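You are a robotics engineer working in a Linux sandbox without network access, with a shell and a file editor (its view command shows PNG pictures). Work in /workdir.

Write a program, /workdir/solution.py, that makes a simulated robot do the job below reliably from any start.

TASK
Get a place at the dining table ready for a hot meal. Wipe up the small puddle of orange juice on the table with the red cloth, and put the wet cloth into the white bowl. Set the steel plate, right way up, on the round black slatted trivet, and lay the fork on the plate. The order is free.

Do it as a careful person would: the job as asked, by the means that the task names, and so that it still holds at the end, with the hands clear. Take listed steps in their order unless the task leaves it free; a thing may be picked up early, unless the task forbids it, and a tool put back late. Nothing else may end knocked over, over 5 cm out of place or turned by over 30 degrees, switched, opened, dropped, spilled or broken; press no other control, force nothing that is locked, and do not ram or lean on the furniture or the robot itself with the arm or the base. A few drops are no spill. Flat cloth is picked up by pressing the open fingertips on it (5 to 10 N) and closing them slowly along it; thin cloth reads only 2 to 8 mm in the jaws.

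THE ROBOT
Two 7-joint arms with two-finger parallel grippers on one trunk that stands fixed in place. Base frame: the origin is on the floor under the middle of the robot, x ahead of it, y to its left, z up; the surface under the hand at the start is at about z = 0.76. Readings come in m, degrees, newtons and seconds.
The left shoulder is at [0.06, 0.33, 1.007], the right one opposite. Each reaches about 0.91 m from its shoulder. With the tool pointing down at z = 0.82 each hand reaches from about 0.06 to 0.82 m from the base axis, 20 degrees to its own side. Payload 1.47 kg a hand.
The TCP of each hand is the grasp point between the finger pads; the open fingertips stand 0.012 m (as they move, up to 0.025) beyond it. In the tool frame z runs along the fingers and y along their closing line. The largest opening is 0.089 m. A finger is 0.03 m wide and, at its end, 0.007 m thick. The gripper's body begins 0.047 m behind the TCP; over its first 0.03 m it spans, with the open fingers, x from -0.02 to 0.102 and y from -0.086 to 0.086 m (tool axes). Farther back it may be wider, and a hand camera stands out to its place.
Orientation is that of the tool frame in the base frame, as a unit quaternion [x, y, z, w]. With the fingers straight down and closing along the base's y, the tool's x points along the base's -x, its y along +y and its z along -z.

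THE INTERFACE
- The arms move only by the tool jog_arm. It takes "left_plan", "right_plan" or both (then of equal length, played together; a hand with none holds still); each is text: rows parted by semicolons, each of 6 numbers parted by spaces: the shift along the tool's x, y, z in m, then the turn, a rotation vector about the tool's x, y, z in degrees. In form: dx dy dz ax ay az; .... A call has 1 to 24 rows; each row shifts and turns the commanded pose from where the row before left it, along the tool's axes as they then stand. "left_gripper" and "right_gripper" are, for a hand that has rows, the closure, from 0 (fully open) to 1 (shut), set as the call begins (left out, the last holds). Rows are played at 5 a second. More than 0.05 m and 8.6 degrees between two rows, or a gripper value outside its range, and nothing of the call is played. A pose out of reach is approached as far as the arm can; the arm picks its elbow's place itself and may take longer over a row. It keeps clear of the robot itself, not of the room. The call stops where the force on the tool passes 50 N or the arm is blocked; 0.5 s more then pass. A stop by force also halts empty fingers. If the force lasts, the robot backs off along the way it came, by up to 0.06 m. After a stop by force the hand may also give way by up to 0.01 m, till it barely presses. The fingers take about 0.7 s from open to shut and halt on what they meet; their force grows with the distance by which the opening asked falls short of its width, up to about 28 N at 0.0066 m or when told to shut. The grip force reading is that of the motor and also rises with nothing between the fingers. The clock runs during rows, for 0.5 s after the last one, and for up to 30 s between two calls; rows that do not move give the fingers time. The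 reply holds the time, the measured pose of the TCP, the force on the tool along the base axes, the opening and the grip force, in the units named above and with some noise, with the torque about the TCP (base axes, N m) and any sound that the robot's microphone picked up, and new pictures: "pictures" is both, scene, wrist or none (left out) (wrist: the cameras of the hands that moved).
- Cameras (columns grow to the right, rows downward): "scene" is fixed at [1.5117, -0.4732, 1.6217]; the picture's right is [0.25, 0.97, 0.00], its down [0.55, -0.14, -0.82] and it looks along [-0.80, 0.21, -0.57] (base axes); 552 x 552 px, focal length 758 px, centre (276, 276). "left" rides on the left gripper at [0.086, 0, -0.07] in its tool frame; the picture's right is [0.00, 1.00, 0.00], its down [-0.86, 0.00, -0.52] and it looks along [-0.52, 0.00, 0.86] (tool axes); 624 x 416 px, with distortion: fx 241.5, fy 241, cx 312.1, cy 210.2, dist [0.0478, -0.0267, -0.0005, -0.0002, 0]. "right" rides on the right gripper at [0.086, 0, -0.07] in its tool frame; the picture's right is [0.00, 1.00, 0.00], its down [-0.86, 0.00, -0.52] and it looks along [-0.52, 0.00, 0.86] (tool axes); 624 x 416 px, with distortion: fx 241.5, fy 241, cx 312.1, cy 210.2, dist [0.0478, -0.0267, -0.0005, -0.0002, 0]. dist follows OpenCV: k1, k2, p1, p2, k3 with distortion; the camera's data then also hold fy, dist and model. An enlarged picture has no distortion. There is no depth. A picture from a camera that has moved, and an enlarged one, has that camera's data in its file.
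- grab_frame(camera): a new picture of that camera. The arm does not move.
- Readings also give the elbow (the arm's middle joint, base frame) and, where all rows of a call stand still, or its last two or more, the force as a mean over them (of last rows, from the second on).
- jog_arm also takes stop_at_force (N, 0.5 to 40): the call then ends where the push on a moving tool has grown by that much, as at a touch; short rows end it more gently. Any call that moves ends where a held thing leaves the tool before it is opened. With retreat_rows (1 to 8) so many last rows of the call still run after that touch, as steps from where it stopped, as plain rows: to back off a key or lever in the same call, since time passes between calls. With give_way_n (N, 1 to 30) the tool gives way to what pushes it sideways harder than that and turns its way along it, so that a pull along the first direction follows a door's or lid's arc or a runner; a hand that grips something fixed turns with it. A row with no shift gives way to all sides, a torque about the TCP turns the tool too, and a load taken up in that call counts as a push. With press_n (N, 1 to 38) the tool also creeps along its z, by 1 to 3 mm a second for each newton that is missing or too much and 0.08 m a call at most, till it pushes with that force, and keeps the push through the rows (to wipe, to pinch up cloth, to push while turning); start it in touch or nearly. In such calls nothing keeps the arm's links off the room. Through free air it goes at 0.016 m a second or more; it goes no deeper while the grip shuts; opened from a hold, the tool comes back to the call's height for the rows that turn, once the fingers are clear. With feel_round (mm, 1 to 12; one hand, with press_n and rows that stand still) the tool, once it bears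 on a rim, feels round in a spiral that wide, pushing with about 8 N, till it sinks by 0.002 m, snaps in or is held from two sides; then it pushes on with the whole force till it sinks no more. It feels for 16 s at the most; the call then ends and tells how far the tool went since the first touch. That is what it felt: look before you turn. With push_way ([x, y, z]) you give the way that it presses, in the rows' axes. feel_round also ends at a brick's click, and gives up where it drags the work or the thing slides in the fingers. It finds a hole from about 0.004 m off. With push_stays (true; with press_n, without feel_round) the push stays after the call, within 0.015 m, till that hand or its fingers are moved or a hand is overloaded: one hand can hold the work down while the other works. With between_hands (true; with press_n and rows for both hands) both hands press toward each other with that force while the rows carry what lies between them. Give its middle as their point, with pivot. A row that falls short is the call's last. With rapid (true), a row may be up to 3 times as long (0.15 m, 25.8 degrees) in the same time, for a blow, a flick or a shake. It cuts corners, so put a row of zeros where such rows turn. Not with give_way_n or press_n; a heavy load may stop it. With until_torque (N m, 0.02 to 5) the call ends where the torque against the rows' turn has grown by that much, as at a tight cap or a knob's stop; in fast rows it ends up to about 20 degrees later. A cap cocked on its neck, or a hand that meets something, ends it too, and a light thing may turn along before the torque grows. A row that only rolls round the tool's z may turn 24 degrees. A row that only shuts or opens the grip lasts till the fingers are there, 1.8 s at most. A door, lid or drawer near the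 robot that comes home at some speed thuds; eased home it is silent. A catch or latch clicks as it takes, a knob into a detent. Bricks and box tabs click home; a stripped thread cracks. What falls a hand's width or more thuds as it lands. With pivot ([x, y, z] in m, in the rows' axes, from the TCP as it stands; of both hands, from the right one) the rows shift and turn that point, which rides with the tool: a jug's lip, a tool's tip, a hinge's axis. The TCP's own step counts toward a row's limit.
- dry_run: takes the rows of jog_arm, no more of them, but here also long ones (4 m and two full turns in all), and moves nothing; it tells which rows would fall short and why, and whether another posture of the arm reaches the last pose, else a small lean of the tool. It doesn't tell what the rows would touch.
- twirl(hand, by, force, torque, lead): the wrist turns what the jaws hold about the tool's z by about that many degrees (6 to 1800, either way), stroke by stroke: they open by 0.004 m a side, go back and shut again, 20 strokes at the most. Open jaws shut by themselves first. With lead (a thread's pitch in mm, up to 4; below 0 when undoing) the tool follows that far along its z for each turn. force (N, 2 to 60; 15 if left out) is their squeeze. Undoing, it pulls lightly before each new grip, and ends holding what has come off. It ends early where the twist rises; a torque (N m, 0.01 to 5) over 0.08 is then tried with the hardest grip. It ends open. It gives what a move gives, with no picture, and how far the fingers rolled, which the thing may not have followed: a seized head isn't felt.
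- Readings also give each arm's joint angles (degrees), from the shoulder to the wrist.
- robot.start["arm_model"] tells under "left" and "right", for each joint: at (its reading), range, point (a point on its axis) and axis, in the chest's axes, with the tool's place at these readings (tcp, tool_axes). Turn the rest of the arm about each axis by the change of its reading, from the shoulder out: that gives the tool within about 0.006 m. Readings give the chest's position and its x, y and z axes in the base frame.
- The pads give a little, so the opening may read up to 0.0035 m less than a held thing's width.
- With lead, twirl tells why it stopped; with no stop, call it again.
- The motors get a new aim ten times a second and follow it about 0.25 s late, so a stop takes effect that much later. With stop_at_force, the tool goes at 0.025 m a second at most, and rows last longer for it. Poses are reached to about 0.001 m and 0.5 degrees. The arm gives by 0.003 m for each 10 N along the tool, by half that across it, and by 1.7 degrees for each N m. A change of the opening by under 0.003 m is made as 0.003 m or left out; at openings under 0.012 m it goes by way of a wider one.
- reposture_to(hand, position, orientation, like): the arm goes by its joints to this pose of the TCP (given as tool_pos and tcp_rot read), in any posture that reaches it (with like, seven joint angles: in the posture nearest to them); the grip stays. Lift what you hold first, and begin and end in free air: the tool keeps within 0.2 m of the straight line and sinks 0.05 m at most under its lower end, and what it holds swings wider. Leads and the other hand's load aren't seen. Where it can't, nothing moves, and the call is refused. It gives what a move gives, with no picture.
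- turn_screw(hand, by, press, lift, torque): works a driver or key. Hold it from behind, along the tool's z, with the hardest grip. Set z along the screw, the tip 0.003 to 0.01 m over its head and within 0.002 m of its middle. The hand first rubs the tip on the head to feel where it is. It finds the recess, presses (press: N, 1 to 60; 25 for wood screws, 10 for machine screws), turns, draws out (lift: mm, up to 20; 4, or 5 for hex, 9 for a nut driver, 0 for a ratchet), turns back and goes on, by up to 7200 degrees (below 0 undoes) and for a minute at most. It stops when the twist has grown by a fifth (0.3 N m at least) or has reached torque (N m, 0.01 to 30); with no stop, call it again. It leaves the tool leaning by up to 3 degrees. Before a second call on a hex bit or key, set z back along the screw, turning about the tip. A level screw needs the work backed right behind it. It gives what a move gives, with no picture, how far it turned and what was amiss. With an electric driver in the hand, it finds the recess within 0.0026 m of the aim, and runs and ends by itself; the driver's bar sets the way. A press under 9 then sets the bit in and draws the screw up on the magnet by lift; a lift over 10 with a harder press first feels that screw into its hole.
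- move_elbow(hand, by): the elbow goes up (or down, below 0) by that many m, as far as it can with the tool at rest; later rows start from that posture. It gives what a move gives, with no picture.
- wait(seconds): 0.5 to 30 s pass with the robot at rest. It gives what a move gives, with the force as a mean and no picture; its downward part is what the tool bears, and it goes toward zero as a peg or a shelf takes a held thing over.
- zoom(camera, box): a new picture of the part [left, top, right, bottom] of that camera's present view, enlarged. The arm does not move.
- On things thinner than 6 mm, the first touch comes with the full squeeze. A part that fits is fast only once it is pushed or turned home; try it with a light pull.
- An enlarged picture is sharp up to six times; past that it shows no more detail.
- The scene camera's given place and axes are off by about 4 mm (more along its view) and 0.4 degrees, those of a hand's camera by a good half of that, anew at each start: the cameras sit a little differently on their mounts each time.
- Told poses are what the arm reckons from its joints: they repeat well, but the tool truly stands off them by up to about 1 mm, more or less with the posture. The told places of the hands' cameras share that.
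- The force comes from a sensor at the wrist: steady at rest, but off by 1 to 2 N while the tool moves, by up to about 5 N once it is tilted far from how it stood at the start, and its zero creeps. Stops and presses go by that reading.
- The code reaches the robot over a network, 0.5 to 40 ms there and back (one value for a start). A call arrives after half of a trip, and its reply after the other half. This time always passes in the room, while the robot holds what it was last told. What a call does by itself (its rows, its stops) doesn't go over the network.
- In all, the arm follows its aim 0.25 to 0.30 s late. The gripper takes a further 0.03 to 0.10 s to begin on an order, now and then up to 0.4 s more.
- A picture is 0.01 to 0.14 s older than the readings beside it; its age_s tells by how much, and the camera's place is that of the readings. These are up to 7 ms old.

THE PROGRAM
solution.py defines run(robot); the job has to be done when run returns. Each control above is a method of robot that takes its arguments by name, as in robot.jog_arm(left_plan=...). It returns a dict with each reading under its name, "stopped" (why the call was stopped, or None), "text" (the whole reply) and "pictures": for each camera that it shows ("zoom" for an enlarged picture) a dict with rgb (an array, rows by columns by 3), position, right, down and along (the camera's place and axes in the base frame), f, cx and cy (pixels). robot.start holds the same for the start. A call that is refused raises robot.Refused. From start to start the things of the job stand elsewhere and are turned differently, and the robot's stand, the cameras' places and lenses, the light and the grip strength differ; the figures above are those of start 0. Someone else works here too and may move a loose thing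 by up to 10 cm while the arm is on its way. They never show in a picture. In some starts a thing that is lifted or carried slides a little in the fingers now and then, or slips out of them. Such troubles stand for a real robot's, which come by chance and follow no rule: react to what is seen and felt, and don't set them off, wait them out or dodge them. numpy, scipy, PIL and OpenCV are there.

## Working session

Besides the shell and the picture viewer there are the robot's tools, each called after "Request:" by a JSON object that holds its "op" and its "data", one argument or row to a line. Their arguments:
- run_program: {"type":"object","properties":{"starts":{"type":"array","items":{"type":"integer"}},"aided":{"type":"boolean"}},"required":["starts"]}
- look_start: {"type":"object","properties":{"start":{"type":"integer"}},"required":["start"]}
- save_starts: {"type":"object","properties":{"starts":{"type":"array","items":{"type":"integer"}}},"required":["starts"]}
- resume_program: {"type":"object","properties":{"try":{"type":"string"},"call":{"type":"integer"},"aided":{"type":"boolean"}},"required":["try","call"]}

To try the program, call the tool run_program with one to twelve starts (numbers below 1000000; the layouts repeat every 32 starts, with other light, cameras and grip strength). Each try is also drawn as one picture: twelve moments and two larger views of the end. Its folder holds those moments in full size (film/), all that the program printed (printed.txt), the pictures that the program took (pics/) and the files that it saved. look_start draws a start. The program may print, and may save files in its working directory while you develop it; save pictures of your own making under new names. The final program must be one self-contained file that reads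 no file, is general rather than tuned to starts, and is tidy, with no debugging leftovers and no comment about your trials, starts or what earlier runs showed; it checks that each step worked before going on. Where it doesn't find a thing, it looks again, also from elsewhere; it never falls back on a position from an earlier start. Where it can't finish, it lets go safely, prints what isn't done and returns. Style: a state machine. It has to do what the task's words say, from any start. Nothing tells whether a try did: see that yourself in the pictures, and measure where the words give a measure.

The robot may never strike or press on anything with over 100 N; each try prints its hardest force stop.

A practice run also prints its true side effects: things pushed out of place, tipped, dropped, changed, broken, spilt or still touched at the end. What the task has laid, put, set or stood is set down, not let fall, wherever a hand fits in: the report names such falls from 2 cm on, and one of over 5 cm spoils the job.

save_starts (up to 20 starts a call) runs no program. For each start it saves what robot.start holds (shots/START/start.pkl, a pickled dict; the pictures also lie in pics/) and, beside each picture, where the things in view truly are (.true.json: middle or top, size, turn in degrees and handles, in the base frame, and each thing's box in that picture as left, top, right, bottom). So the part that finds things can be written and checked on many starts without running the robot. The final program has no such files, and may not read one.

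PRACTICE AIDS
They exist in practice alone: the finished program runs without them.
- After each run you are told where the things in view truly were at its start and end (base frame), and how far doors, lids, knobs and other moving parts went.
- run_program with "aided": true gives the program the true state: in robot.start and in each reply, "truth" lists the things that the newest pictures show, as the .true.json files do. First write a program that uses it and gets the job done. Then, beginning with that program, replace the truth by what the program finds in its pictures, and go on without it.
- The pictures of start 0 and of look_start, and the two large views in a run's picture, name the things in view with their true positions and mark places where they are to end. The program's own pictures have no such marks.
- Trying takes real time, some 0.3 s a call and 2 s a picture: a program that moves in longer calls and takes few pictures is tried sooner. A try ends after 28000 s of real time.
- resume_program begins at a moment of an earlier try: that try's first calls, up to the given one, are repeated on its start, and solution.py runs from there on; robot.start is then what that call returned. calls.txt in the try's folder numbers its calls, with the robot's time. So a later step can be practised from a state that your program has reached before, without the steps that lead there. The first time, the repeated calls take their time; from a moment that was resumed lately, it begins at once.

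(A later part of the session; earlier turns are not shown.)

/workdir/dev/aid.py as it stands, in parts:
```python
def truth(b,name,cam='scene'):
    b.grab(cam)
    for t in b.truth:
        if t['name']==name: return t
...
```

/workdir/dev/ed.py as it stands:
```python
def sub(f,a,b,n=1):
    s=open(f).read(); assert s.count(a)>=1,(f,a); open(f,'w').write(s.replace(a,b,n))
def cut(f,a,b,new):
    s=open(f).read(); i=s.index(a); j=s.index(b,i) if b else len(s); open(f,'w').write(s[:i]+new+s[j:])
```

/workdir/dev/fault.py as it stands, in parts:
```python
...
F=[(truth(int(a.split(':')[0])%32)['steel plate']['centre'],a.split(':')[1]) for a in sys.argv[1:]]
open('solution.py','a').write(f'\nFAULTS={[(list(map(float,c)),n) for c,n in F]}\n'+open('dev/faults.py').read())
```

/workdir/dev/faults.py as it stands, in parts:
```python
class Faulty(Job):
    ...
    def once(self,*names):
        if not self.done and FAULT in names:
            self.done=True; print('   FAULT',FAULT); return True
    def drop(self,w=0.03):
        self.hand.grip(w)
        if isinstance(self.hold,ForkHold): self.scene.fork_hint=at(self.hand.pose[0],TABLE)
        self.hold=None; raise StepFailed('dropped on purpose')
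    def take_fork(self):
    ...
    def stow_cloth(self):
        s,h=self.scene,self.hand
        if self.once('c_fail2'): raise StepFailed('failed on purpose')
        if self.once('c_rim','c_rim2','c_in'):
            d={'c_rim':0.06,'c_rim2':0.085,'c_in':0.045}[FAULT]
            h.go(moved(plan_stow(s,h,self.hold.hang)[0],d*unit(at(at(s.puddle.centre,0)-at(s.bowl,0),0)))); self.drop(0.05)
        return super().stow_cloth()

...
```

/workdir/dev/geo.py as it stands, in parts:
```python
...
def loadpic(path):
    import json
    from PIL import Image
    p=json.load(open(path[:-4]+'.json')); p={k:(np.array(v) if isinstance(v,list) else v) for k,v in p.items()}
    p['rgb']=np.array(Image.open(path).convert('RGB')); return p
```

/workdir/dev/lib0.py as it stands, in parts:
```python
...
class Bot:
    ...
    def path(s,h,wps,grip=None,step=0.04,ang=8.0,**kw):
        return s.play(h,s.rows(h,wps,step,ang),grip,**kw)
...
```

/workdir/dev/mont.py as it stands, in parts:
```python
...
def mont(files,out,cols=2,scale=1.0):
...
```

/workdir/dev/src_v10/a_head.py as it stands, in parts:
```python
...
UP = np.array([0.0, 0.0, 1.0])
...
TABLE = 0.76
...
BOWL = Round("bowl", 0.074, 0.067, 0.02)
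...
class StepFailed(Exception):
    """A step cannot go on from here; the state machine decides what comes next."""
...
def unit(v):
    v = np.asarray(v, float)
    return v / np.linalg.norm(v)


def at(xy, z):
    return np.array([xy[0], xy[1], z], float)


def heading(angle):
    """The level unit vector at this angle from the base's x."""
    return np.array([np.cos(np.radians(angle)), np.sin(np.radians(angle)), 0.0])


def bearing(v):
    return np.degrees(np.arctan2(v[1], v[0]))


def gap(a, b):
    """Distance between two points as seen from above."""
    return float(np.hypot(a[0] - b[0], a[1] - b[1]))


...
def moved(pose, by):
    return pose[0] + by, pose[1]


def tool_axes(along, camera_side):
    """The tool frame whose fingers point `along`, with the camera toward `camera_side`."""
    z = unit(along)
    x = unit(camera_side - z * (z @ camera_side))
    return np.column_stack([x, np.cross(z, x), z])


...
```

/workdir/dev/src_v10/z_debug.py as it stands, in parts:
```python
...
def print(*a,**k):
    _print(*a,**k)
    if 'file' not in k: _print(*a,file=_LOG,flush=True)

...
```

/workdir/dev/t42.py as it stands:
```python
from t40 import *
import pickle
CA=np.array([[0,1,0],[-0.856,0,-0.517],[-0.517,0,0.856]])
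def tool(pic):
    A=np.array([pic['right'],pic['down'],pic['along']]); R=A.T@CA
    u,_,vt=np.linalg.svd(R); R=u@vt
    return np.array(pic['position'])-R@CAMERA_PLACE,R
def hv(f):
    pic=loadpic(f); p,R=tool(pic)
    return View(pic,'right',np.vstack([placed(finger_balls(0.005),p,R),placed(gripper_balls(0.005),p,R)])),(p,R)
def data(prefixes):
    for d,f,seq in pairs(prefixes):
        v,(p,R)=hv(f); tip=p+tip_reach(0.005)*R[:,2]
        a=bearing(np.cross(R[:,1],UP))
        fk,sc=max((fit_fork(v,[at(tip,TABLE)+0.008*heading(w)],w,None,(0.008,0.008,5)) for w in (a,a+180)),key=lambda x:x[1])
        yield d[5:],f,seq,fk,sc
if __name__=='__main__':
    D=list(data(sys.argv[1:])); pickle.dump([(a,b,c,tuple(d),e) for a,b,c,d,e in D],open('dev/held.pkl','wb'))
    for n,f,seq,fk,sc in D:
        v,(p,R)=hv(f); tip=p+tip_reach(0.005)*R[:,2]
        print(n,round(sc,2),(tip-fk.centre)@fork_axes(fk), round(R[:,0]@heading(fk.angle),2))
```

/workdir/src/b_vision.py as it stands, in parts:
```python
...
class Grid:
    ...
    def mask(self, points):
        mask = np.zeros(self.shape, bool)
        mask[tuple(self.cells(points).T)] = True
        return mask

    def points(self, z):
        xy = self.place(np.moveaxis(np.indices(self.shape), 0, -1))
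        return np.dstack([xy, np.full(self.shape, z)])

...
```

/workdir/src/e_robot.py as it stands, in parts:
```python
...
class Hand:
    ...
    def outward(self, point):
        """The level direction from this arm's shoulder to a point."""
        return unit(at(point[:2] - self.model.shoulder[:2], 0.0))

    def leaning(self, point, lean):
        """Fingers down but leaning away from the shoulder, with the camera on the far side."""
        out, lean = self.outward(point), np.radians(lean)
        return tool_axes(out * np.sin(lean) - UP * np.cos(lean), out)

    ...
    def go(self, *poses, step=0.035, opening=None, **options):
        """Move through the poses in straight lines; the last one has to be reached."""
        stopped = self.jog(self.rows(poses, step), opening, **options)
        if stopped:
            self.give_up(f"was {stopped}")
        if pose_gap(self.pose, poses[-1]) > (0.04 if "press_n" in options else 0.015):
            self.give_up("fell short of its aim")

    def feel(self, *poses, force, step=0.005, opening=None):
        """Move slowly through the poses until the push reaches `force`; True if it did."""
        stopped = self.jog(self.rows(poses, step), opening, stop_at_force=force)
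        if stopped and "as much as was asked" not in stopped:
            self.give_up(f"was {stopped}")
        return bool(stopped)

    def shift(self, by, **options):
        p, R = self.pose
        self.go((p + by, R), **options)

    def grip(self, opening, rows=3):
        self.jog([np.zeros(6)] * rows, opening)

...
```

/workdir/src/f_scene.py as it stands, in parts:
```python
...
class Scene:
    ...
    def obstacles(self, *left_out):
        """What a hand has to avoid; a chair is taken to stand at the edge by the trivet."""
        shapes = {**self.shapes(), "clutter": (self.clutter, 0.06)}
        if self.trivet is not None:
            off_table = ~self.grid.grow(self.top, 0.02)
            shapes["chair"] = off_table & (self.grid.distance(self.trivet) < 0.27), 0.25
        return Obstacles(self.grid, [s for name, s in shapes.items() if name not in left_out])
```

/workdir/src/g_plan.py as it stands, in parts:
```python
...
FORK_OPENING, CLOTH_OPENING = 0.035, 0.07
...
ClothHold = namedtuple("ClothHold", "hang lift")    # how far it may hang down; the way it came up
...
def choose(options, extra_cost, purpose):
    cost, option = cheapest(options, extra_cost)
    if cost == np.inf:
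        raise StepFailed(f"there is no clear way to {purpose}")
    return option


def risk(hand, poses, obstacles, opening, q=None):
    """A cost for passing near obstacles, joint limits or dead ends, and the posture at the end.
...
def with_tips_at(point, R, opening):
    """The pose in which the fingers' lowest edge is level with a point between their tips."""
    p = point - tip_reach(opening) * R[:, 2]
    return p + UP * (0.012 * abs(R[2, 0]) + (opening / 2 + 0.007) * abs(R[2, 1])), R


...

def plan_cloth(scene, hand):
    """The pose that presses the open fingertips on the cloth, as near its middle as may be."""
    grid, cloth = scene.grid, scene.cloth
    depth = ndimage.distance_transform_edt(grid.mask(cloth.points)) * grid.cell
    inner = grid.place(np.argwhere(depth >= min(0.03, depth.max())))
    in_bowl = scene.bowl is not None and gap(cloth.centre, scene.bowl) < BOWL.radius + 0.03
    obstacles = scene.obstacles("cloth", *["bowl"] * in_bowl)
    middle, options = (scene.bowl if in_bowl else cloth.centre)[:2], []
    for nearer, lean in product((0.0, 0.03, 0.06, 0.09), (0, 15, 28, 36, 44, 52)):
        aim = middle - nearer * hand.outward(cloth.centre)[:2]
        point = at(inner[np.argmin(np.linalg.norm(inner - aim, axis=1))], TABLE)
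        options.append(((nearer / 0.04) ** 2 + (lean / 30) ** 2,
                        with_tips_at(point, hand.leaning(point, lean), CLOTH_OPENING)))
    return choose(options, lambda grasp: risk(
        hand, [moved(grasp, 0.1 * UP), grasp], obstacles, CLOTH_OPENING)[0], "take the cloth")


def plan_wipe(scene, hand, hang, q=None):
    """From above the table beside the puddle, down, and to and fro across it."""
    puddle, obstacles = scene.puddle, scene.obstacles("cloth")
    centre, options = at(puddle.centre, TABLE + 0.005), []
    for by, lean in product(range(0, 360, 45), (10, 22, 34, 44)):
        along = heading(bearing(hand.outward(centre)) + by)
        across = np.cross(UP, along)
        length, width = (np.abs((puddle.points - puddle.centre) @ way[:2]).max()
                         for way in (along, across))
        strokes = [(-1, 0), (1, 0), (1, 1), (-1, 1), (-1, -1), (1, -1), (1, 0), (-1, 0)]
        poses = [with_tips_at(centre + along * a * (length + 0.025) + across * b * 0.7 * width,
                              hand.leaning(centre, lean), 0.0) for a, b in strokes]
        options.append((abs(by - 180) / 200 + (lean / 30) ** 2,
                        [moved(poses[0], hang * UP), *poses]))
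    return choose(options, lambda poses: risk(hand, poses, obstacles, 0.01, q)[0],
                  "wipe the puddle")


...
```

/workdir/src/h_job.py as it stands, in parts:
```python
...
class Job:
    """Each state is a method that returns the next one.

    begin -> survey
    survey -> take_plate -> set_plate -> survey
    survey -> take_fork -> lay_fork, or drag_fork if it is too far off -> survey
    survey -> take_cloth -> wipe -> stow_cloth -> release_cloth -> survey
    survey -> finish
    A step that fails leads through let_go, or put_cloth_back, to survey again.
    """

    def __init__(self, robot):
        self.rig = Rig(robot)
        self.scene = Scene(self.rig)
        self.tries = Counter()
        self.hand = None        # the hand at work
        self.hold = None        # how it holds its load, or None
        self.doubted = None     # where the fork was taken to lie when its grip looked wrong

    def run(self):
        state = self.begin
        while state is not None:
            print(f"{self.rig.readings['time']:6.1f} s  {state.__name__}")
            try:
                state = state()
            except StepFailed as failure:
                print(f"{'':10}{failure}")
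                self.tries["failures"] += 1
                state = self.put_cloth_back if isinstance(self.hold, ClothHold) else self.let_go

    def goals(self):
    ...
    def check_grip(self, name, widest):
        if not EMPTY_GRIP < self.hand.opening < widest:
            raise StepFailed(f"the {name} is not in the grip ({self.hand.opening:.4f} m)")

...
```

```bash
cd /workdir && grep -v "rough\|bare\| fit " runs/055_start395/log.txt | cut -c1-260 | sed -n 14,52p; ls runs/055_start395/pics | tr '\n' ' '
```

```text
   . lifted 0.2035 [ 0.823 -0.111  0.997] w0.0090 F[ 0.3 -0.3 -0.3] g28.1 m37 q[15. 43.  2.]
  28.0 s  wipe
   . touch [ 0.734 -0.034  0.792] [ 0.734 -0.035  0.804] w0.0090 F[ 0.1 -0.3  1.4] g27.6 m50 q[19. 50.  6.]
   . wiped [ 0.733 -0.032  0.801] w0.0090 F[-0.4  0.4  4.2] g27.8 m50 q[19. 50.  6.]
   . dry True [0.71  0.028] 0.0032
  45.1 s  stow_cloth
   FAULT c_rim2
          dropped on purpose
  48.1 s  let_go
  50.8 s  survey
   . inside [ 0.653 -0.236  0.827] 0.4180
   . plate [ 0.392 -0.113  0.786] trivet [0.37  0.22  0.777] bowl [ 0.651 -0.235  0.827] fork (array([0.594, 0.148, 0.76 ]), 188) cloth (array([ 0.678, -0.127]), 0.0179) puddle (array([0.71 , 0.028]), 0.00318) dry True in False
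   . TRUTH [('cereal bowl', [0.65, -0.24, 0.794], -90.0, 0), ('steel plate', [0.393, -0.115, 0.774], 81.0, 0), ('trivet', [0.37, 0.22, 0.769], -90.0, 0), ('fork', [0.589, 0.143, 0.771], -170.0, 0)]
  60.3 s  take_cloth
   . cloth [ 0.678 -0.127] (array([ 0.664, -0.144]), 0.020178, 0.9761350407450524)
   . touch [ 0.66  -0.19   0.778] [ 0.661 -0.19   0.793] w0.0704 F[0.3 0.2 2.6] g1.0 m61 q[11. 40.  3.]
   . shut [ 0.66  -0.189  0.798] w0.0509 F[-1.4  0.7  4.1] g1.9 m62 q[11. 39.  3.]
   . shut [ 0.662 -0.19   0.801] w0.0352 F[-0.8  0.3  7.5] g14.2 m62 q[11. 39.  3.]
   . shut [ 0.662 -0.189  0.802] w0.0339 F[-1.7  0.9  9.1] g24.0 m61 q[12. 39.  2.]
   . shut [ 0.662 -0.189  0.802] w0.0336 F[-1.7  0.9  9.2] g23.6 m61 q[12. 39.  2.]
   . lifted 0.1832 [ 0.613 -0.205  0.978] w0.0144 F[-0.5  0.  -2.9] g27.9 m63 q[ 9. 19.  4.]
  87.3 s  stow_cloth
   . bowl None
   . bowl None
          the bowl is no longer where it was
  89.9 s  put_cloth_back
  95.7 s  release_cloth
  98.8 s  survey
   . inside [ 0.677 -0.238  0.827] 0.1633
   . plate [ 0.392 -0.114  0.786] trivet [0.37  0.22  0.777] bowl [ 0.679 -0.241  0.827] fork (array([0.593, 0.148, 0.76 ]), 187) cloth (array([ 0.668, -0.142]), 0.0234) puddle (array([0.71 , 0.028]), 0.00318) dry True in False
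   . TRUTH [('cereal bowl', [0.676, -0.239, 0.798], -66.0, 7), ('steel plate', [0.393, -0.115, 0.774], 81.0, 0), ('trivet', [0.37, 0.22, 0.769], -90.0, 0), ('fork', [0.589, 0.143, 0.771], -170.0, 0)]
 110.0 s  take_cloth
   . cloth [ 0.668 -0.142] (array([ 0.673, -0.135]), 0.018198, 0.9545957918050941)
          there is no clear way to take the cloth
 111.5 s  let_go
 114.5 s  survey
   . inside [ 0.678 -0.238  0.827] 0.1626
   . plate [ 0.392 -0.114  0.786] trivet [0.37  0.22  0.777] bowl [ 0.679 -0.241  0.827] fork (array([0.594, 0.147, 0.76 ]), 188) cloth (array([ 0.667, -0.142]), 0.0235) puddle (array([0.71 , 0.028]), 0.00318) dry True in False
   . TRUTH [('cereal bowl', [0.676, -0.239, 0.798], -66.0, 7), ('steel plate', [0.393, -0.115, 0.774], 81.0, 0), ('trivet', [0.37, 0.22, 0.769], -90.0, 0), ('fork', [0.589, 0.143, 0.771], -170.0, 0)]
000_left.json 000_left.png 000_right.json 000_right.png 000_scene.json 000_scene.png 006_right.json 006_right.png 007_left.json 007_left.png 008_scene.json 008_scene.png 009_right.json 009_right.png 010_left.json 010_left.png 011_scene.json 011_scene.png 012_zoom.json 012_zoom.png 013_scene.json 013_scene.png 016_right.json 016_right.png 021_right.json 021_right.png 022_left.json 022_left.png 023_scene.json 023_scene.png 040_right.json 040_right.png 041_left.json 041_left.png 042_scene.json 042_scene.png 043_zoom.json 043_zoom.png 044_zoom.json 044_zoom.png 045_zoom.json 045_zoom.png 053_right.json 053_right.png 054_left.json 054_left.png 055_scene.json 055_scene.png 056_zoom.json 056_zoom.png 057_zoom.json 057_zoom.png 058_zoom.json 058_zoom.png 059_zoom.json 059_zoom.png 063_right.json 063_right.png 064_scene.json 064_scene.png 066_right.json 066_right.png 081_right.json 081_right.png 082_left.json 082_left.png 083_scene.json 083_scene.png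 085_right.json 085_right.png 086_left.json 086_left.png 087_scene.json 087_scene.png 097_right.json 097_right.png 098_left.json 098_left.png 099_scene.json 099_scene.png 100_zoom.json 100_zoom.png 101_zoom.json 101_zoom.png 102_zoom.json 102_zoom.png 103_zoom.json 103_zoom.png 107_right.json 107_right.png 108_scene.json 108_scene.png 110_right.json 110_right.png 116_right.json 116_right.png 117_left.json 117_left.png 118_scene.json 118_scene.png 119_zoom.json 119_zoom.png 120_zoom.json 120_zoom.png 121_zoom.json 121_zoom.png 122_zoom.json 122_zoom.png 125_right.json 125_right.png 126_scene.json 126_scene.png 128_right.json 128_right.png 134_right.json 134_right.png 135_left.json 135_left.png 136_scene.json 136_scene.png 137_zoom.json 137_zoom.png 138_zoom.json 138_zoom.png 139_zoom.json 139_zoom.png 140_zoom.json 140_zoom.png 143_right.json 143_right.png 144_scene.json 144_scene.png 146_right.json 146_right.png 152_right.json 152_right.png 153_left.json 153_left.png 154_scene.json 154_scene.png 155_zoom.json 155_zoom.png 156_zoom.json 156_zoom.png 157_zoom.json 157_zoom.png 158_zoom.json 158_zoom.png 161_right.json 161_right.png 162_scene.json 162_scene.png 164_right.json 164_right.png 169_right.json 169_right.png 170_left.json 170_left.png 171_scene.json 171_scene.png 172_zoom.json 172_zoom.png 173_zoom.json 173_zoom.png 174_zoom.json 174_zoom.png 175_zoom.json 175_zoom.png 178_right.json 178_right.png 179_scene.json 179_scene.png 181_right.json 181_right.png 186_right.json 186_right.png 187_left.json 187_left.png 188_scene.json 188_scene.png 189_zoom.json 189_zoom.png 190_zoom.json 190_zoom.png 191_zoom.json 191_zoom.png 192_zoom.json 192_zoom.png 195_right.json 195_right.png 196_scene.json 196_scene.png 198_right.json 198_right.png 203_right.json 203_right.png 204_left.json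 204_left.png 205_scene.json 205_scene.png 206_zoom.json 206_zoom.png 207_zoom.json 207_zoom.png 208_zoom.json 208_zoom.png 209_zoom.json 209_zoom.png 212_right.json 212_right.png 213_scene.json 213_scene.png 215_right.json 215_right.png 220_right.json 220_right.png 221_left.json 221_left.png 222_scene.json 222_scene.png 223_zoom.json 223_zoom.png 224_zoom.json 224_zoom.png 225_zoom.json 225_zoom.png 226_zoom.json 226_zoom.png 229_right.json 229_right.png 230_scene.json 230_scene.png 
```

View /workdir/runs/055_start395/film.png

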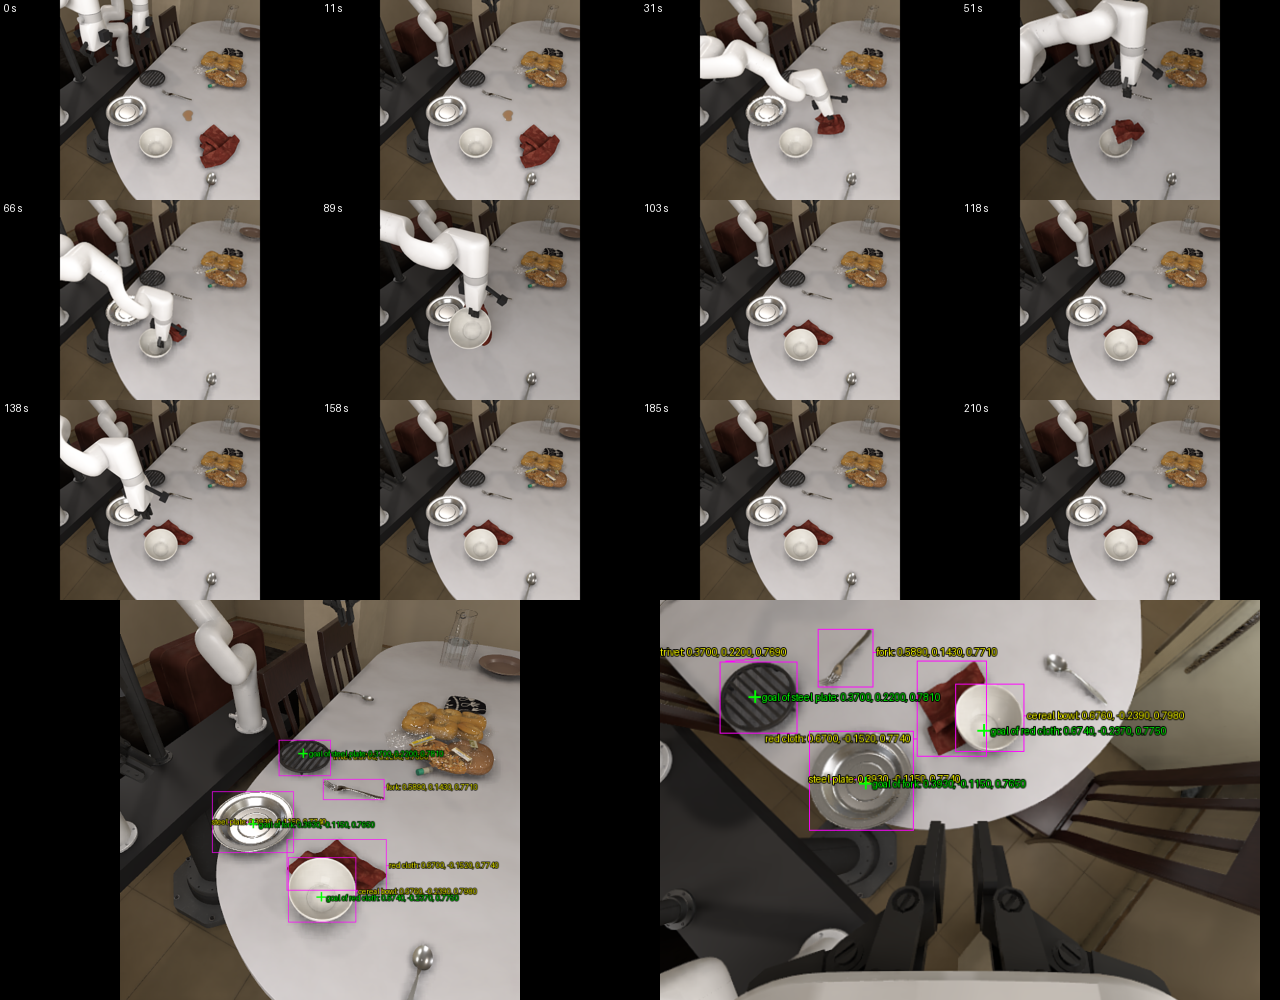

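```bash
cd /workdir && python3 - <<'E'
import glob,re
w=[]
for f in sorted(glob.glob('runs/0[2-5]*/log.txt')):
    L=open(f).read().split('\n')
    for i,l in enumerate(L):
        if l.startswith('   . lifted 0.') and 'shut' in L[i-1]:
            w.append((float(re.search(r'w(\d\.\d+)',L[i-1]).group(1)),float(re.search(r'w(\d\.\d+)',l).group(1)),f[5:-8]))
w.sort(); print(len(w)); print(w[:4]); print(w[len(w)//2]); print(w[-14:])
E
python3 - <<'E'
exec(open('dev/ed.py').read())
g='src/g_plan.py'
cut(g,'def plan_cloth(scene, hand):','def plan_wipe','''def cloth_spots(scene, inset):
    """The places that lie this far inside the cloth's outline, or as far as any does."""
    depth = ndimage.distance_transform_edt(scene.grid.mask(scene.cloth.points)) * scene.grid.cell
    return scene.grid.points(TABLE)[depth >= min(inset, depth.max())]


def pinches_in_the_open(scene, hand):
    """Costs, places and tool axes for a pinch in the cloth's middle, or nearer the arm."""
    spots, middle = cloth_spots(scene, 0.03), at(scene.cloth.centre, TABLE)
    for nearer, lean in product((0.0, 0.03, 0.06, 0.09), (0, 15, 28, 36, 44, 52)):
        aim = middle - nearer * hand.outward(middle)
        spot = spots[np.argmin(np.linalg.norm(spots - aim, axis=1))]
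        yield (nearer / 0.04) ** 2 + (lean / 30) ** 2, spot, hand.leaning(spot, lean)


def pinches_at_bowl(scene, hand):
    """The same in the bowl's middle or beside the bowl; the jaws close along its wall."""
    for spot, lean in product(cloth_spots(scene, 0.015)[::3], (0, 15, 28)):
        radius, out = gap(spot, scene.bowl), hand.outward(spot)
        spoke = heading(bearing(spot - scene.bowl)) if radius > 0.01 else out
        R = tool_axes(hand.leaning(spot, lean)[:, 2], spoke if spoke @ out > 0 else -spoke)
        if radius < 0.035:
            yield (radius / 0.02) ** 2 + (lean / 15) ** 2, spot, R
        elif radius > BOWL.radius:
            yield 2 + (gap(spot, scene.cloth.centre) / 0.04) ** 2 + (lean / 30) ** 2, spot, R


def plan_cloth(scene, hand):
    """The pose that presses the open fingertips on the cloth."""
    with_bowl, without_bowl = scene.obstacles("cloth"), scene.obstacles("cloth", "bowl")

    def cost(grasp):
        inside = scene.cloth_at_bowl and gap(grasp[0], scene.bowl) < 0.05
        return risk(hand, [moved(grasp, 0.1 * UP), grasp], without_bowl if inside else with_bowl,
                    CLOTH_OPENING)[0]

    pinches = pinches_at_bowl if scene.cloth_at_bowl else pinches_in_the_open
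    return choose([(first, with_tips_at(spot, R, CLOTH_OPENING))
                   for first, spot, R in pinches(scene, hand)], cost, "take the cloth")


''')
F='dev/faults.py'
sub(F,"self.once('c_rim','c_rim2','c_in')","self.once('c_rim','c_rim2','c_rim3','c_in')")
sub(F,"'c_in':0.045}","'c_in':0.045,'c_rim3':0.115}")
E
sed -n '/def take_cloth/,/def wipe/p' src/h_job.py
```

```text
86
[(0.0048, 0.0043, '055_start402'), (0.0061, 0.0061, '025_start9'), (0.0068, 0.0065, '040_start320'), (0.0072, 0.0065, '044_start352')]
(0.0094, 0.0094, '026_start12')
[(0.0132, 0.0132, '040_start193'), (0.0133, 0.0129, '026_start13'), (0.0133, 0.0133, '051_start406'), (0.0144, 0.0144, '025_start8'), (0.0148, 0.0144, '054_start391'), (0.0149, 0.0149, '055_start413'), (0.0152, 0.0149, '054_start413'), (0.0155, 0.0152, '055_start413'), (0.0156, 0.0149, '055_start402'), (0.0167, 0.0163, '055_start388'), (0.0168, 0.0159, '054_start384'), (0.0197, 0.0189, '025_start10'), (0.0211, 0.0209, '055_start402'), (0.0336, 0.0144, '055_start395')]
    def take_cloth(self):
        scene = self.scene
        places = [scene.cloth.centre] + [p for p in (scene.bowl,) if p is not None]
        hand = self.hand = min(self.rig.hands.values(),
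                               key=lambda h: max(gap(h.model.shoulder, p) for p in places))
        view = self.rig.look_closely(at(scene.cloth.centre, TABLE), 0.36)
        found = view and find_cloth(view, Grid.around(scene.cloth.centre, 0.3, 0.003))
        debug("cloth", scene.cloth.centre, found and (found[0].centre, found[0].area, found[1]))
        if found and found[1] > 0.7:
            scene.cloth = found[0]
        grasp = plan_cloth(scene, hand)
        hang = 0.05 + np.linalg.norm(scene.cloth.points - grasp[0][:2], axis=1).max()
        if scene.needs_wiping:
            plan_wipe(scene, hand, hang)        # with no way to wipe, the cloth stays where it is
        hand.travel(*moved(grasp, 0.1 * UP), opening=CLOTH_OPENING)
        hand.go(moved(grasp, 0.045 * UP))
        hand.feel(moved(grasp, -0.012 * UP), force=5)
        debug("touch", grasp[0], hand)
        if not scene.cloth_at_bowl and not scene.cloth_unmoved(self.rig.look_all()):
            raise StepFailed("the cloth is no longer where it was")
        hand.shift(0.003 * UP)
        for opening in (0.05, 0.03, 0.015, 0.0):
            hand.grip(opening, rows=1)
            debug("shut", hand)
        self.check_grip("cloth", 0.04)
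        p, R = hand.pose
        lift = (p + 0.1 * UP, R), (p + hang * UP - 0.05 * hand.outward(p), R)
        self.hold = ClothHold(hang, lift)
        hand.go(*lift, step=0.025)
        debug("lifted", hang, hand)
        self.check_grip("cloth", 0.04)
        return self.wipe if scene.needs_wiping else self.stow_cloth

    def wipe(self):
```

```bash
cd /workdir && python3 - <<'E'
exec(open('dev/ed.py').read())
h='src/h_job.py'
sub(h,'''    A step that fails leads through let_go, or put_cloth_back, to survey again.
''','''    A step that fails leads to survey again, through a state that frees the hand.
''')
sub(h,'''        self.doubted = None ''','''        self.way_out = self.let_go      # the state that follows a failure
        self.doubted = None ''')
sub(h,'''                state = self.put_cloth_back if isinstance(self.hold, ClothHold) else self.let_go
''','''                state, self.way_out = self.way_out, self.let_go
''')
sub(h,'''        hand.go(moved(grasp, 0.045 * UP))
        hand.feel(moved(grasp, -0.012 * UP), force=5)''','''        hand.go(moved(grasp, (0.08 if scene.cloth_at_bowl else 0.045) * UP))
        hand.feel(moved(grasp, -0.012 * UP), force=5)''')
sub(h,'''        hand.shift(0.003 * UP)
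''','''        hand.shift(0.003 * UP)
        self.way_out = self.release_cloth
''')
sub(h,'''        self.hold = ClothHold(hang, lift)
''','''        self.hold, self.way_out = ClothHold(hang, lift), self.put_cloth_back
''')
sub(h,'self.check_grip("cloth", 0.04)','self.check_grip("cloth", 0.028)',99)
sub(h,'''        self.hold = None
        self.hand.grip(0.05)
''','''        self.hold, self.way_out = None, self.let_go
        self.hand.grip(max(self.hand.opening + 0.012, 0.05))
''')
F='dev/faults.py'
sub(F,"self.hold=None; raise StepFailed('dropped on purpose')","self.hold=None; self.way_out=self.let_go; raise StepFailed('dropped on purpose')")
E
sed -n 1,45p src/h_job.py; python3 dev/fault.py 413:c_rim3 388:c_rim 402:c_in 395:c_rim2 400:c_rim2 390:c_rim2 405:c_rim 385:c_in
```

```text
# ---------------------------------------------------------------- the state machine

MOST_TRIES = 8

Goal = namedtuple("Goal", "complaint holds needs first_state")


class Job:
    """Each state is a method that returns the next one.

    begin -> survey
    survey -> take_plate -> set_plate -> survey
    survey -> take_fork -> lay_fork, or drag_fork if it is too far off -> survey
    survey -> take_cloth -> wipe -> stow_cloth -> release_cloth -> survey
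    survey -> finish
    A step that fails leads to survey again, through a state that frees the hand.
    """

    def __init__(self, robot):
        self.rig = Rig(robot)
        self.scene = Scene(self.rig)
        self.tries = Counter()
        self.hand = None        # the hand at work
        self.hold = None        # how it holds its load, or None
        self.way_out = self.let_go      # the state that follows a failure
        self.doubted = None     # where the fork was taken to lie when its grip looked wrong

    def run(self):
        state = self.begin
        while state is not None:
            print(f"{self.rig.readings['time']:6.1f} s  {state.__name__}")
            try:
                state = state()
            except StepFailed as failure:
                print(f"{'':10}{failure}")
                self.tries["failures"] += 1
                state, self.way_out = self.way_out, self.let_go

    def goals(self):
        scene = self.scene
        level_plate = None if scene.plate_slope.any() else scene.plate
        return (Goal("the plate is not on the trivet", scene.plate_on_trivet,
                     (scene.plate, scene.trivet), self.take_plate),
```

Request:
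{"op": "run_program", "data": {
  "starts": [395,413,388,402,400,390],
  "aided": true
}}

```text
start 395: the program ran to its end; ended at 159 s after 127 calls; force stops 0; side effects: none; picture: runs/056_start395/film.png
truly, at the start (base frame, m): red cloth middle [0.908, -0.101, 0.773], its own corners [[0.857, 0.03, 0.763], [0.831, -0.119, 0.766], [0.851, -0.193, 0.783], [0.966, 0.001, 0.781]], 51% lying open; cereal bowl middle [0.65, -0.24, 0.794], turned -90.0 degrees; steel plate middle [0.393, -0.115, 0.774], turned 81.0 degrees; trivet middle [0.37, 0.22, 0.769], turned -90.0 degrees; fork middle [0.59, 0.141, 0.771], turned -172.0 degrees
truly, at the end (base frame, m): red cloth middle [0.665, -0.228, 0.805], its own corners [[0.616, -0.19, 0.788], [0.62, -0.236, 0.804], [0.628, -0.274, 0.797], [0.716, -0.196, 0.838]], 17% lying open; cereal bowl middle [0.649, -0.228, 0.794], turned -89.0 degrees; steel plate middle [0.393, -0.115, 0.774], turned 81.0 degrees; trivet middle [0.37, 0.22, 0.769], turned -90.0 degrees; fork middle [0.587, 0.147, 0.771], turned -166.0 degrees
   0.0 s  begin
   7.2 s  survey
   7.2 s  take_cloth
  30.2 s  wipe
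  48.7 s  stow_cloth
   FAULT c_rim2
          dropped on purpose
  51.7 s  let_go
  54.4 s  survey
  65.4 s  take_cloth
  97.8 s  stow_cloth
 105.5 s  release_cloth
 108.8 s  survey
 120.0 s  take_cloth
 134.6 s  stow_cloth
 140.8 s  release_cloth
 143.9 s  survey
 154.6 s  finish
Not done: the plate is not on the trivet; the fork is not on the plate.

start 413: the program ran to its end; ended at 118 s after 94 calls; force stops 0; side effects: none; picture: runs/056_start413/film.png
truly, at the start (base frame, m): red cloth middle [0.908, -0.151, 0.773], its own corners [[0.857, -0.02, 0.763], [0.831, -0.169, 0.766], [0.851, -0.242, 0.783], [0.966, -0.049, 0.781]], 51% lying open; cereal bowl middle [0.65, -0.29, 0.794], turned -90.0 degrees; steel plate middle [0.39, -0.106, 0.774], turned 72.0 degrees; trivet middle [0.37, 0.17, 0.769], turned -90.0 degrees; fork middle [0.72, 0.139, 0.771], turned -95.0 degrees
truly, at the end (base frame, m): red cloth middle [0.639, -0.292, 0.806], its own corners [[0.667, -0.278, 0.773], [0.636, -0.241, 0.791], [0.656, -0.258, 0.824], [0.686, -0.309, 0.779]], 17% lying open; cereal bowl middle [0.65, -0.29, 0.794], turned -90.0 degrees; steel plate middle [0.39, -0.106, 0.774], turned 72.0 degrees; trivet middle [0.37, 0.17, 0.769], turned -90.0 degrees; fork middle [0.708, 0.148, 0.771], turned -105.0 degrees
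   0.0 s  begin
   7.4 s  survey
   7.4 s  take_cloth
  32.9 s  wipe
  51.0 s  stow_cloth
   FAULT c_rim3
          dropped on purpose
  54.2 s  let_go
  57.0 s  survey
  68.5 s  take_cloth
  89.7 s  stow_cloth
  97.8 s  release_cloth
 101.1 s  survey
 112.5 s  finish
Not done: the plate is not on the trivet; the fork is not on the plate.

start 388: the program ran to its end; ended at 113 s after 94 calls; force stops 0; side effects: none; picture: runs/056_start388/film.png
truly, at the start (base frame, m): red cloth middle [0.908, -0.151, 0.773], its own corners [[0.857, -0.02, 0.763], [0.831, -0.169, 0.766], [0.851, -0.243, 0.783], [0.966, -0.049, 0.781]], 51% lying open; cereal bowl middle [0.65, -0.29, 0.794], turned -90.0 degrees; steel plate middle [0.388, -0.158, 0.774], turned -5.0 degrees; trivet middle [0.37, 0.17, 0.769], turned -90.0 degrees; fork middle [0.594, 0.058, 0.771], turned 178.0 degrees
truly, at the end (base frame, m): red cloth middle [0.681, -0.29, 0.805], its own corners [[0.637, -0.265, 0.771], [0.617, -0.25, 0.788], [0.631, -0.293, 0.802], [0.762, -0.294, 0.765]], 23% lying open; cereal bowl middle [0.65, -0.29, 0.794], turned -90.0 degrees; steel plate middle [0.388, -0.158, 0.774], turned -5.0 degrees; trivet middle [0.37, 0.17, 0.769], turned -90.0 degrees; fork middle [0.594, 0.058, 0.771], turned 178.0 degrees
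   0.0 s  begin
   7.3 s  survey
   7.3 s  take_cloth
  29.3 s  wipe
  46.4 s  stow_cloth
   FAULT c_rim
          dropped on purpose
  49.1 s  let_go
  51.8 s  survey
  61.8 s  take_cloth
  88.4 s  stow_cloth
  96.1 s  release_cloth
  99.3 s  survey
 109.3 s  finish
Not done: the plate is not on the trivet; the fork is not on the plate.

start 402: the program ran to its end; ended at 264 s after 227 calls; force stops 0; side effects: none; picture: runs/056_start402/film.png
truly, at the start (base frame, m): red cloth middle [0.677, -0.537, 0.773], its own corners [[0.733, -0.408, 0.763], [0.609, -0.495, 0.766], [0.572, -0.561, 0.783], [0.79, -0.505, 0.781]], 51% lying open; cereal bowl middle [0.396, -0.453, 0.794], turned -135.0 degrees; steel plate middle [0.33, -0.158, 0.774], turned -113.0 degrees; trivet middle [0.523, 0.071, 0.769], turned -135.0 degrees; fork middle [0.573, -0.17, 0.771], turned 76.0 degrees; spoon middle [0.531, -0.708, 0.768], turned 45.0 degrees
truly, at the end (base frame, m): red cloth middle [0.41, -0.455, 0.804], its own corners [[0.41, -0.431, 0.771], [0.402, -0.412, 0.791], [0.389, -0.395, 0.799], [0.457, -0.449, 0.808]], 18% lying open; cereal bowl middle [0.397, -0.453, 0.794], turned -135.0 degrees; steel plate middle [0.33, -0.158, 0.774], turned -113.0 degrees; trivet middle [0.523, 0.071, 0.769], turned -135.0 degrees; fork middle [0.573, -0.17, 0.771], turned 76.0 degrees
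   0.0 s  begin
   9.1 s  survey
   9.1 s  take_cloth
  32.5 s  wipe
  50.1 s  stow_cloth
   FAULT c_in
          dropped on purpose
  54.0 s  let_go
  56.7 s  survey
  66.9 s  take_cloth
  85.5 s  stow_cloth
  92.8 s  release_cloth
  96.0 s  survey
 107.0 s  take_cloth
 122.3 s  stow_cloth
 128.7 s  release_cloth
 131.8 s  survey
 142.9 s  take_cloth
 158.6 s  stow_cloth
 164.9 s  release_cloth
 168.2 s  survey
 179.8 s  take_cloth
 194.1 s  stow_cloth
 201.2 s  release_cloth
 204.5 s  survey
 215.3 s  take_cloth
 238.3 s  stow_cloth
 246.4 s  release_cloth
 249.7 s  survey
 259.7 s  finish
Not done: the plate is not on the trivet; the fork is not on the plate.

start 400: the program ran to its end; ended at 108 s after 93 calls; force stops 0; side effects: none; picture: runs/056_start400/film.png
truly, at the start (base frame, m): red cloth middle [0.677, -0.536, 0.773], its own corners [[0.733, -0.408, 0.763], [0.609, -0.495, 0.766], [0.572, -0.561, 0.783], [0.79, -0.505, 0.781]], 51% lying open; cereal bowl middle [0.396, -0.452, 0.794], turned -135.0 degrees; steel plate middle [0.337, -0.176, 0.774], turned 81.0 degrees; trivet middle [0.523, 0.071, 0.769], turned -135.0 degrees; fork middle [0.665, -0.16, 0.771], turned 140.0 degrees; spoon middle [0.531, -0.708, 0.768], turned 45.0 degrees
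truly, at the end (base frame, m): red cloth middle [0.381, -0.451, 0.806], its own corners [[0.367, -0.462, 0.771], [0.389, -0.413, 0.778], [0.348, -0.421, 0.823], [0.449, -0.447, 0.793]], 16% lying open; cereal bowl middle [0.396, -0.452, 0.794], turned -135.0 degrees; steel plate middle [0.337, -0.176, 0.774], turned 81.0 degrees; trivet middle [0.523, 0.071, 0.769], turned -135.0 degrees; fork middle [0.665, -0.16, 0.771], turned 140.0 degrees
   0.0 s  begin
   9.7 s  survey
   9.7 s  take_cloth
  30.5 s  wipe
  47.4 s  stow_cloth
   FAULT c_rim2
          dropped on purpose
  51.1 s  let_go
  54.5 s  survey
  63.7 s  take_cloth
  82.9 s  stow_cloth
  90.1 s  release_cloth
  93.4 s  survey
 103.5 s  finish
Not done: the plate is not on the trivet; the fork is not on the plate.

start 390: the program ran to its end; ended at 146 s after 129 calls; force stops 0; side effects: none; picture: runs/056_start390/film.png
truly, at the start (base frame, m): red cloth middle [0.908, -0.201, 0.773], its own corners [[0.857, -0.07, 0.763], [0.831, -0.219, 0.766], [0.851, -0.293, 0.783], [0.966, -0.099, 0.781]], 51% lying open; cereal bowl middle [0.65, -0.34, 0.794], turned -90.0 degrees; steel plate middle [0.414, -0.243, 0.774], turned 172.0 degrees; trivet middle [0.37, 0.12, 0.769], turned -90.0 degrees; fork middle [0.619, 0.047, 0.771], turned -171.0 degrees
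truly, at the end (base frame, m): red cloth middle [0.641, -0.34, 0.802], its own corners [[0.678, -0.326, 0.793], [0.649, -0.322, 0.771], [0.618, -0.354, 0.873], [0.708, -0.319, 0.811]], 16% lying open; cereal bowl middle [0.65, -0.34, 0.794], turned -90.0 degrees; steel plate middle [0.414, -0.243, 0.774], turned 172.0 degrees; trivet middle [0.37, 0.12, 0.769], turned -90.0 degrees; fork middle [0.619, 0.047, 0.771], turned -171.0 degrees
   0.0 s  begin
   6.9 s  survey
   6.9 s  take_cloth
  30.0 s  wipe
  46.9 s  stow_cloth
   FAULT c_rim2
          dropped on purpose
  49.9 s  let_go
  52.6 s  survey
  62.5 s  take_cloth
  82.6 s  stow_cloth
  90.4 s  release_cloth
  93.7 s  survey
 104.6 s  take_cloth
 122.2 s  stow_cloth
 128.2 s  release_cloth
 131.6 s  survey
 142.2 s  finish
Not done: the plate is not on the trivet; the fork is not on the plate.
```

```bash
cd /workdir && for s in 395 413 388 402 400 390; do echo $s; grep -E "inside|lifted| cloth \[" runs/056_start$s/log.txt | cut -c1-120 | sed 's/   \. //' | tr '\n' '|'; echo; done; cat > dev/t65.py <<'E'
from t42 import *
from PIL import Image, ImageDraw
ims=[]
for d in sys.argv[1:]:
    d='runs/'+d; b=at(truth(int(d.split('start')[1])%32)['cereal bowl']['centre'],TABLE+BOWL.height)
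    fs=sorted(glob.glob(d+'/pics/*_right.png'),key=lambda f:int(os.path.basename(f).split('_')[0]))
    for f in fs:
        pic=loadpic(f); p,R=tool(pic)
        aim=np.array(pic['position'])+0.28*(R@unit([-0.26,0,0.97]))
        if np.linalg.norm(aim-b)<0.02:
            im=Image.open(f).convert('RGB').crop((200,20,424,230)); ImageDraw.Draw(im).text((2,2),d[-3:]+' '+os.path.basename(f)[:3],fill=(0,120,0)); ims.append(np.array(im))
mont(ims,'dev/m.png',7,1.0)
E
python3 dev/t65.py 056_start395 056_start413 056_start388 056_start402 056_start400 056_start390
```

```text
395
cloth [ 0.904 -0.095] (array([ 0.907, -0.089]), 0.027891, 1.0)|lifted 0.2033 [ 0.821 -0.112  0.996] w0.0109 F[ 0.2 -0.2 -0.3] g25.0 m37 q[16. 43.  0.]|inside [ 0.652 -0.236  0.827] 0.4356|cloth [ 0.656 -0.132] (array([ 0.65 , -0.144]), 0.022203, 1.0)|lifted 0.2177 [ 0.605 -0.224  1.03 ] w0.0070 F[-0.5 -0.2 -0.5] g12.3 m59 q[ 8. 15.  4.]|inside [ 0.653 -0.226  0.827] 0.8819|cloth [ 0.701 -0.211] (array([ 0.681, -0.228]), 0.014193, 0.9912225705329154)|lifted 0.1795 [ 0.601 -0.238  0.993] w0.0224 F[-0.5 -0.5 -0.3] g24.6 m66 q[ 9. 15.  1.]|inside [ 0.653 -0.226  0.827] 0.9977|
413
cloth [ 0.903 -0.141] (array([ 0.904, -0.141]), 0.02826, 1.0)|lifted 0.2036 [ 0.817 -0.159  0.998] w0.0096 F[ 0.   0.  -0.1] g23.0 m45 q[13. 38. -0.]|inside [ 0.649 -0.29   0.827] 0.1170|cloth [ 0.688 -0.169] (array([ 0.684, -0.172]), 0.018765, 0.9911295091661738)|lifted 0.1559 [ 0.638 -0.173  0.95 ] w0.0161 F[ 0.2  0.2 -0.4] g21.6 m56 q[13. 26.  3.]|inside [ 0.648 -0.289  0.827] 1.0000|
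388
cloth [ 0.902 -0.139] (array([ 0.905, -0.139]), 0.027873000000000002, 1.0)|lifted 0.2065 [ 0.816 -0.159  1.002] w0.0085 F[ 0.   0.1 -0.4] g24.0 m44 q[13. 38. -1.]|inside [ 0.65  -0.286  0.827] 0.7383|cloth [ 0.641 -0.226] (array([ 0.661, -0.224]), 0.018738, 1.0)|lifted 0.1917 [ 0.6  -0.28  1.  ] w0.0065 F[ 0.2  0.2 -0.5] g22.4 m67 q[ 4. 13.  2.]|inside [ 0.652 -0.287  0.827] 0.9791|
402
cloth [ 0.684 -0.517] (array([ 0.684, -0.525]), 0.027846, 0.9994994994994995)|lifted 0.1841 [ 0.638 -0.512  0.975] w0.0043 F[0.4 0.1 0.2] g28.3 m51 q[-17.  27.  -1.]|inside [ 0.4   -0.449  0.827] 0.8642|cloth [ 0.395 -0.45 ] (array([ 0.425, -0.416]), 0.019593, 1.0)|lifted 0.1922 [ 0.344 -0.437  0.998] w0.0173 F[ 0.2  0.1 -0.2] g24.5 m38 q[-19. -35.  -2.]|inside [ 0.4   -0.45   0.827] 0.9349|cloth [ 0.413 -0.486] (array([ 0.438, -0.45 ]), 0.015012000000000001, 1.0)|lifted 0.1740 [ 0.353 -0.433  0.977] w0.0240 F[ 0.5  0.2 -0.2] g24.9 m36 q[-18. -32.  -1.]|inside [ 0.401 -0.451  0.827] 0.9056|cloth [ 0.413 -0.485] (array([ 0.437, -0.449]), 0.016794, 1.0)|lifted 0.1829 [ 0.354 -0.433  0.991] w0.0221 F[ 0.4  0.1 -0.6] g24.9 m38 q[-18. -33.  -1.]|inside [ 0.4   -0.45   0.827] 0.8780|cloth [ 0.412 -0.485] (array([ 0.437, -0.452]), 0.015732, 1.0)|lifted 0.1855 [ 0.352 -0.433  0.991] w0.0233 F[ 0.4  0.1 -0.4] g26.0 m38 q[-18. -33.  -1.]|inside [ 0.399 -0.45   0.827] 0.9000|cloth [ 0.401 -0.486] (array([ 0.429, -0.451]), 0.01827, 1.0)|lifted 0.1775 [ 0.347 -0.441  0.989] w0.0125 F[ 0.5 -0.1 -0.4] g26.3 m38 q[-18. -33.  -3.]|inside [ 0.4   -0.451  0.827] 1.0000|
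400
cloth [ 0.68  -0.522] (array([ 0.679, -0.525]), 0.028395, 0.9990059642147118)|lifted 0.1853 [ 0.633 -0.511  0.976] w0.0071 F[ 0.2  0.  -0.8] g26.2 m52 q[-17.  26.  -1.]|inside [ 0.395 -0.451  0.827] 0.5043|cloth [ 0.444 -0.422] (array([ 0.466, -0.395]), 0.015975, 1.0)|lifted 0.1853 [ 0.454 -0.38   0.978] w0.0153 F[ 0.3  0.3 -0.6] g26.6 m51 q[ -7. -14.  -1.]|inside [ 0.395 -0.45   0.827] 1.0000|
390
cloth [ 0.9   -0.187] (array([ 0.903, -0.19 ]), 0.027972, 1.0)|lifted 0.2040 [ 0.816 -0.204  0.999] w0.0082 F[-0.3  0.  -0.3] g26.9 m48 q[ 9. 36.  1.]|inside [ 0.649 -0.337  0.827] 0.2804|cloth [ 0.641 -0.252] (array([ 0.659, -0.23 ]), 0.020061, 0.9901207464324918)|lifted 0.1655 [ 0.606 -0.214  0.957] w0.0129 F[-0.5 -0.1 -0.2] g27.8 m68 q[11. 17.  2.]|inside [ 0.648 -0.339  0.827] 0.9509|cloth [ 0.566 -0.417] (array([ 0.632, -0.341]), 0.01314, 1.0)|lifted 0.1530 [ 0.593 -0.344  0.965] w0.0207 F[-0.3  0.6  0.1] g26.4 m73 q[-2. 12.  1.]|inside [ 0.647 -0.339  0.827] 1.0000|
```

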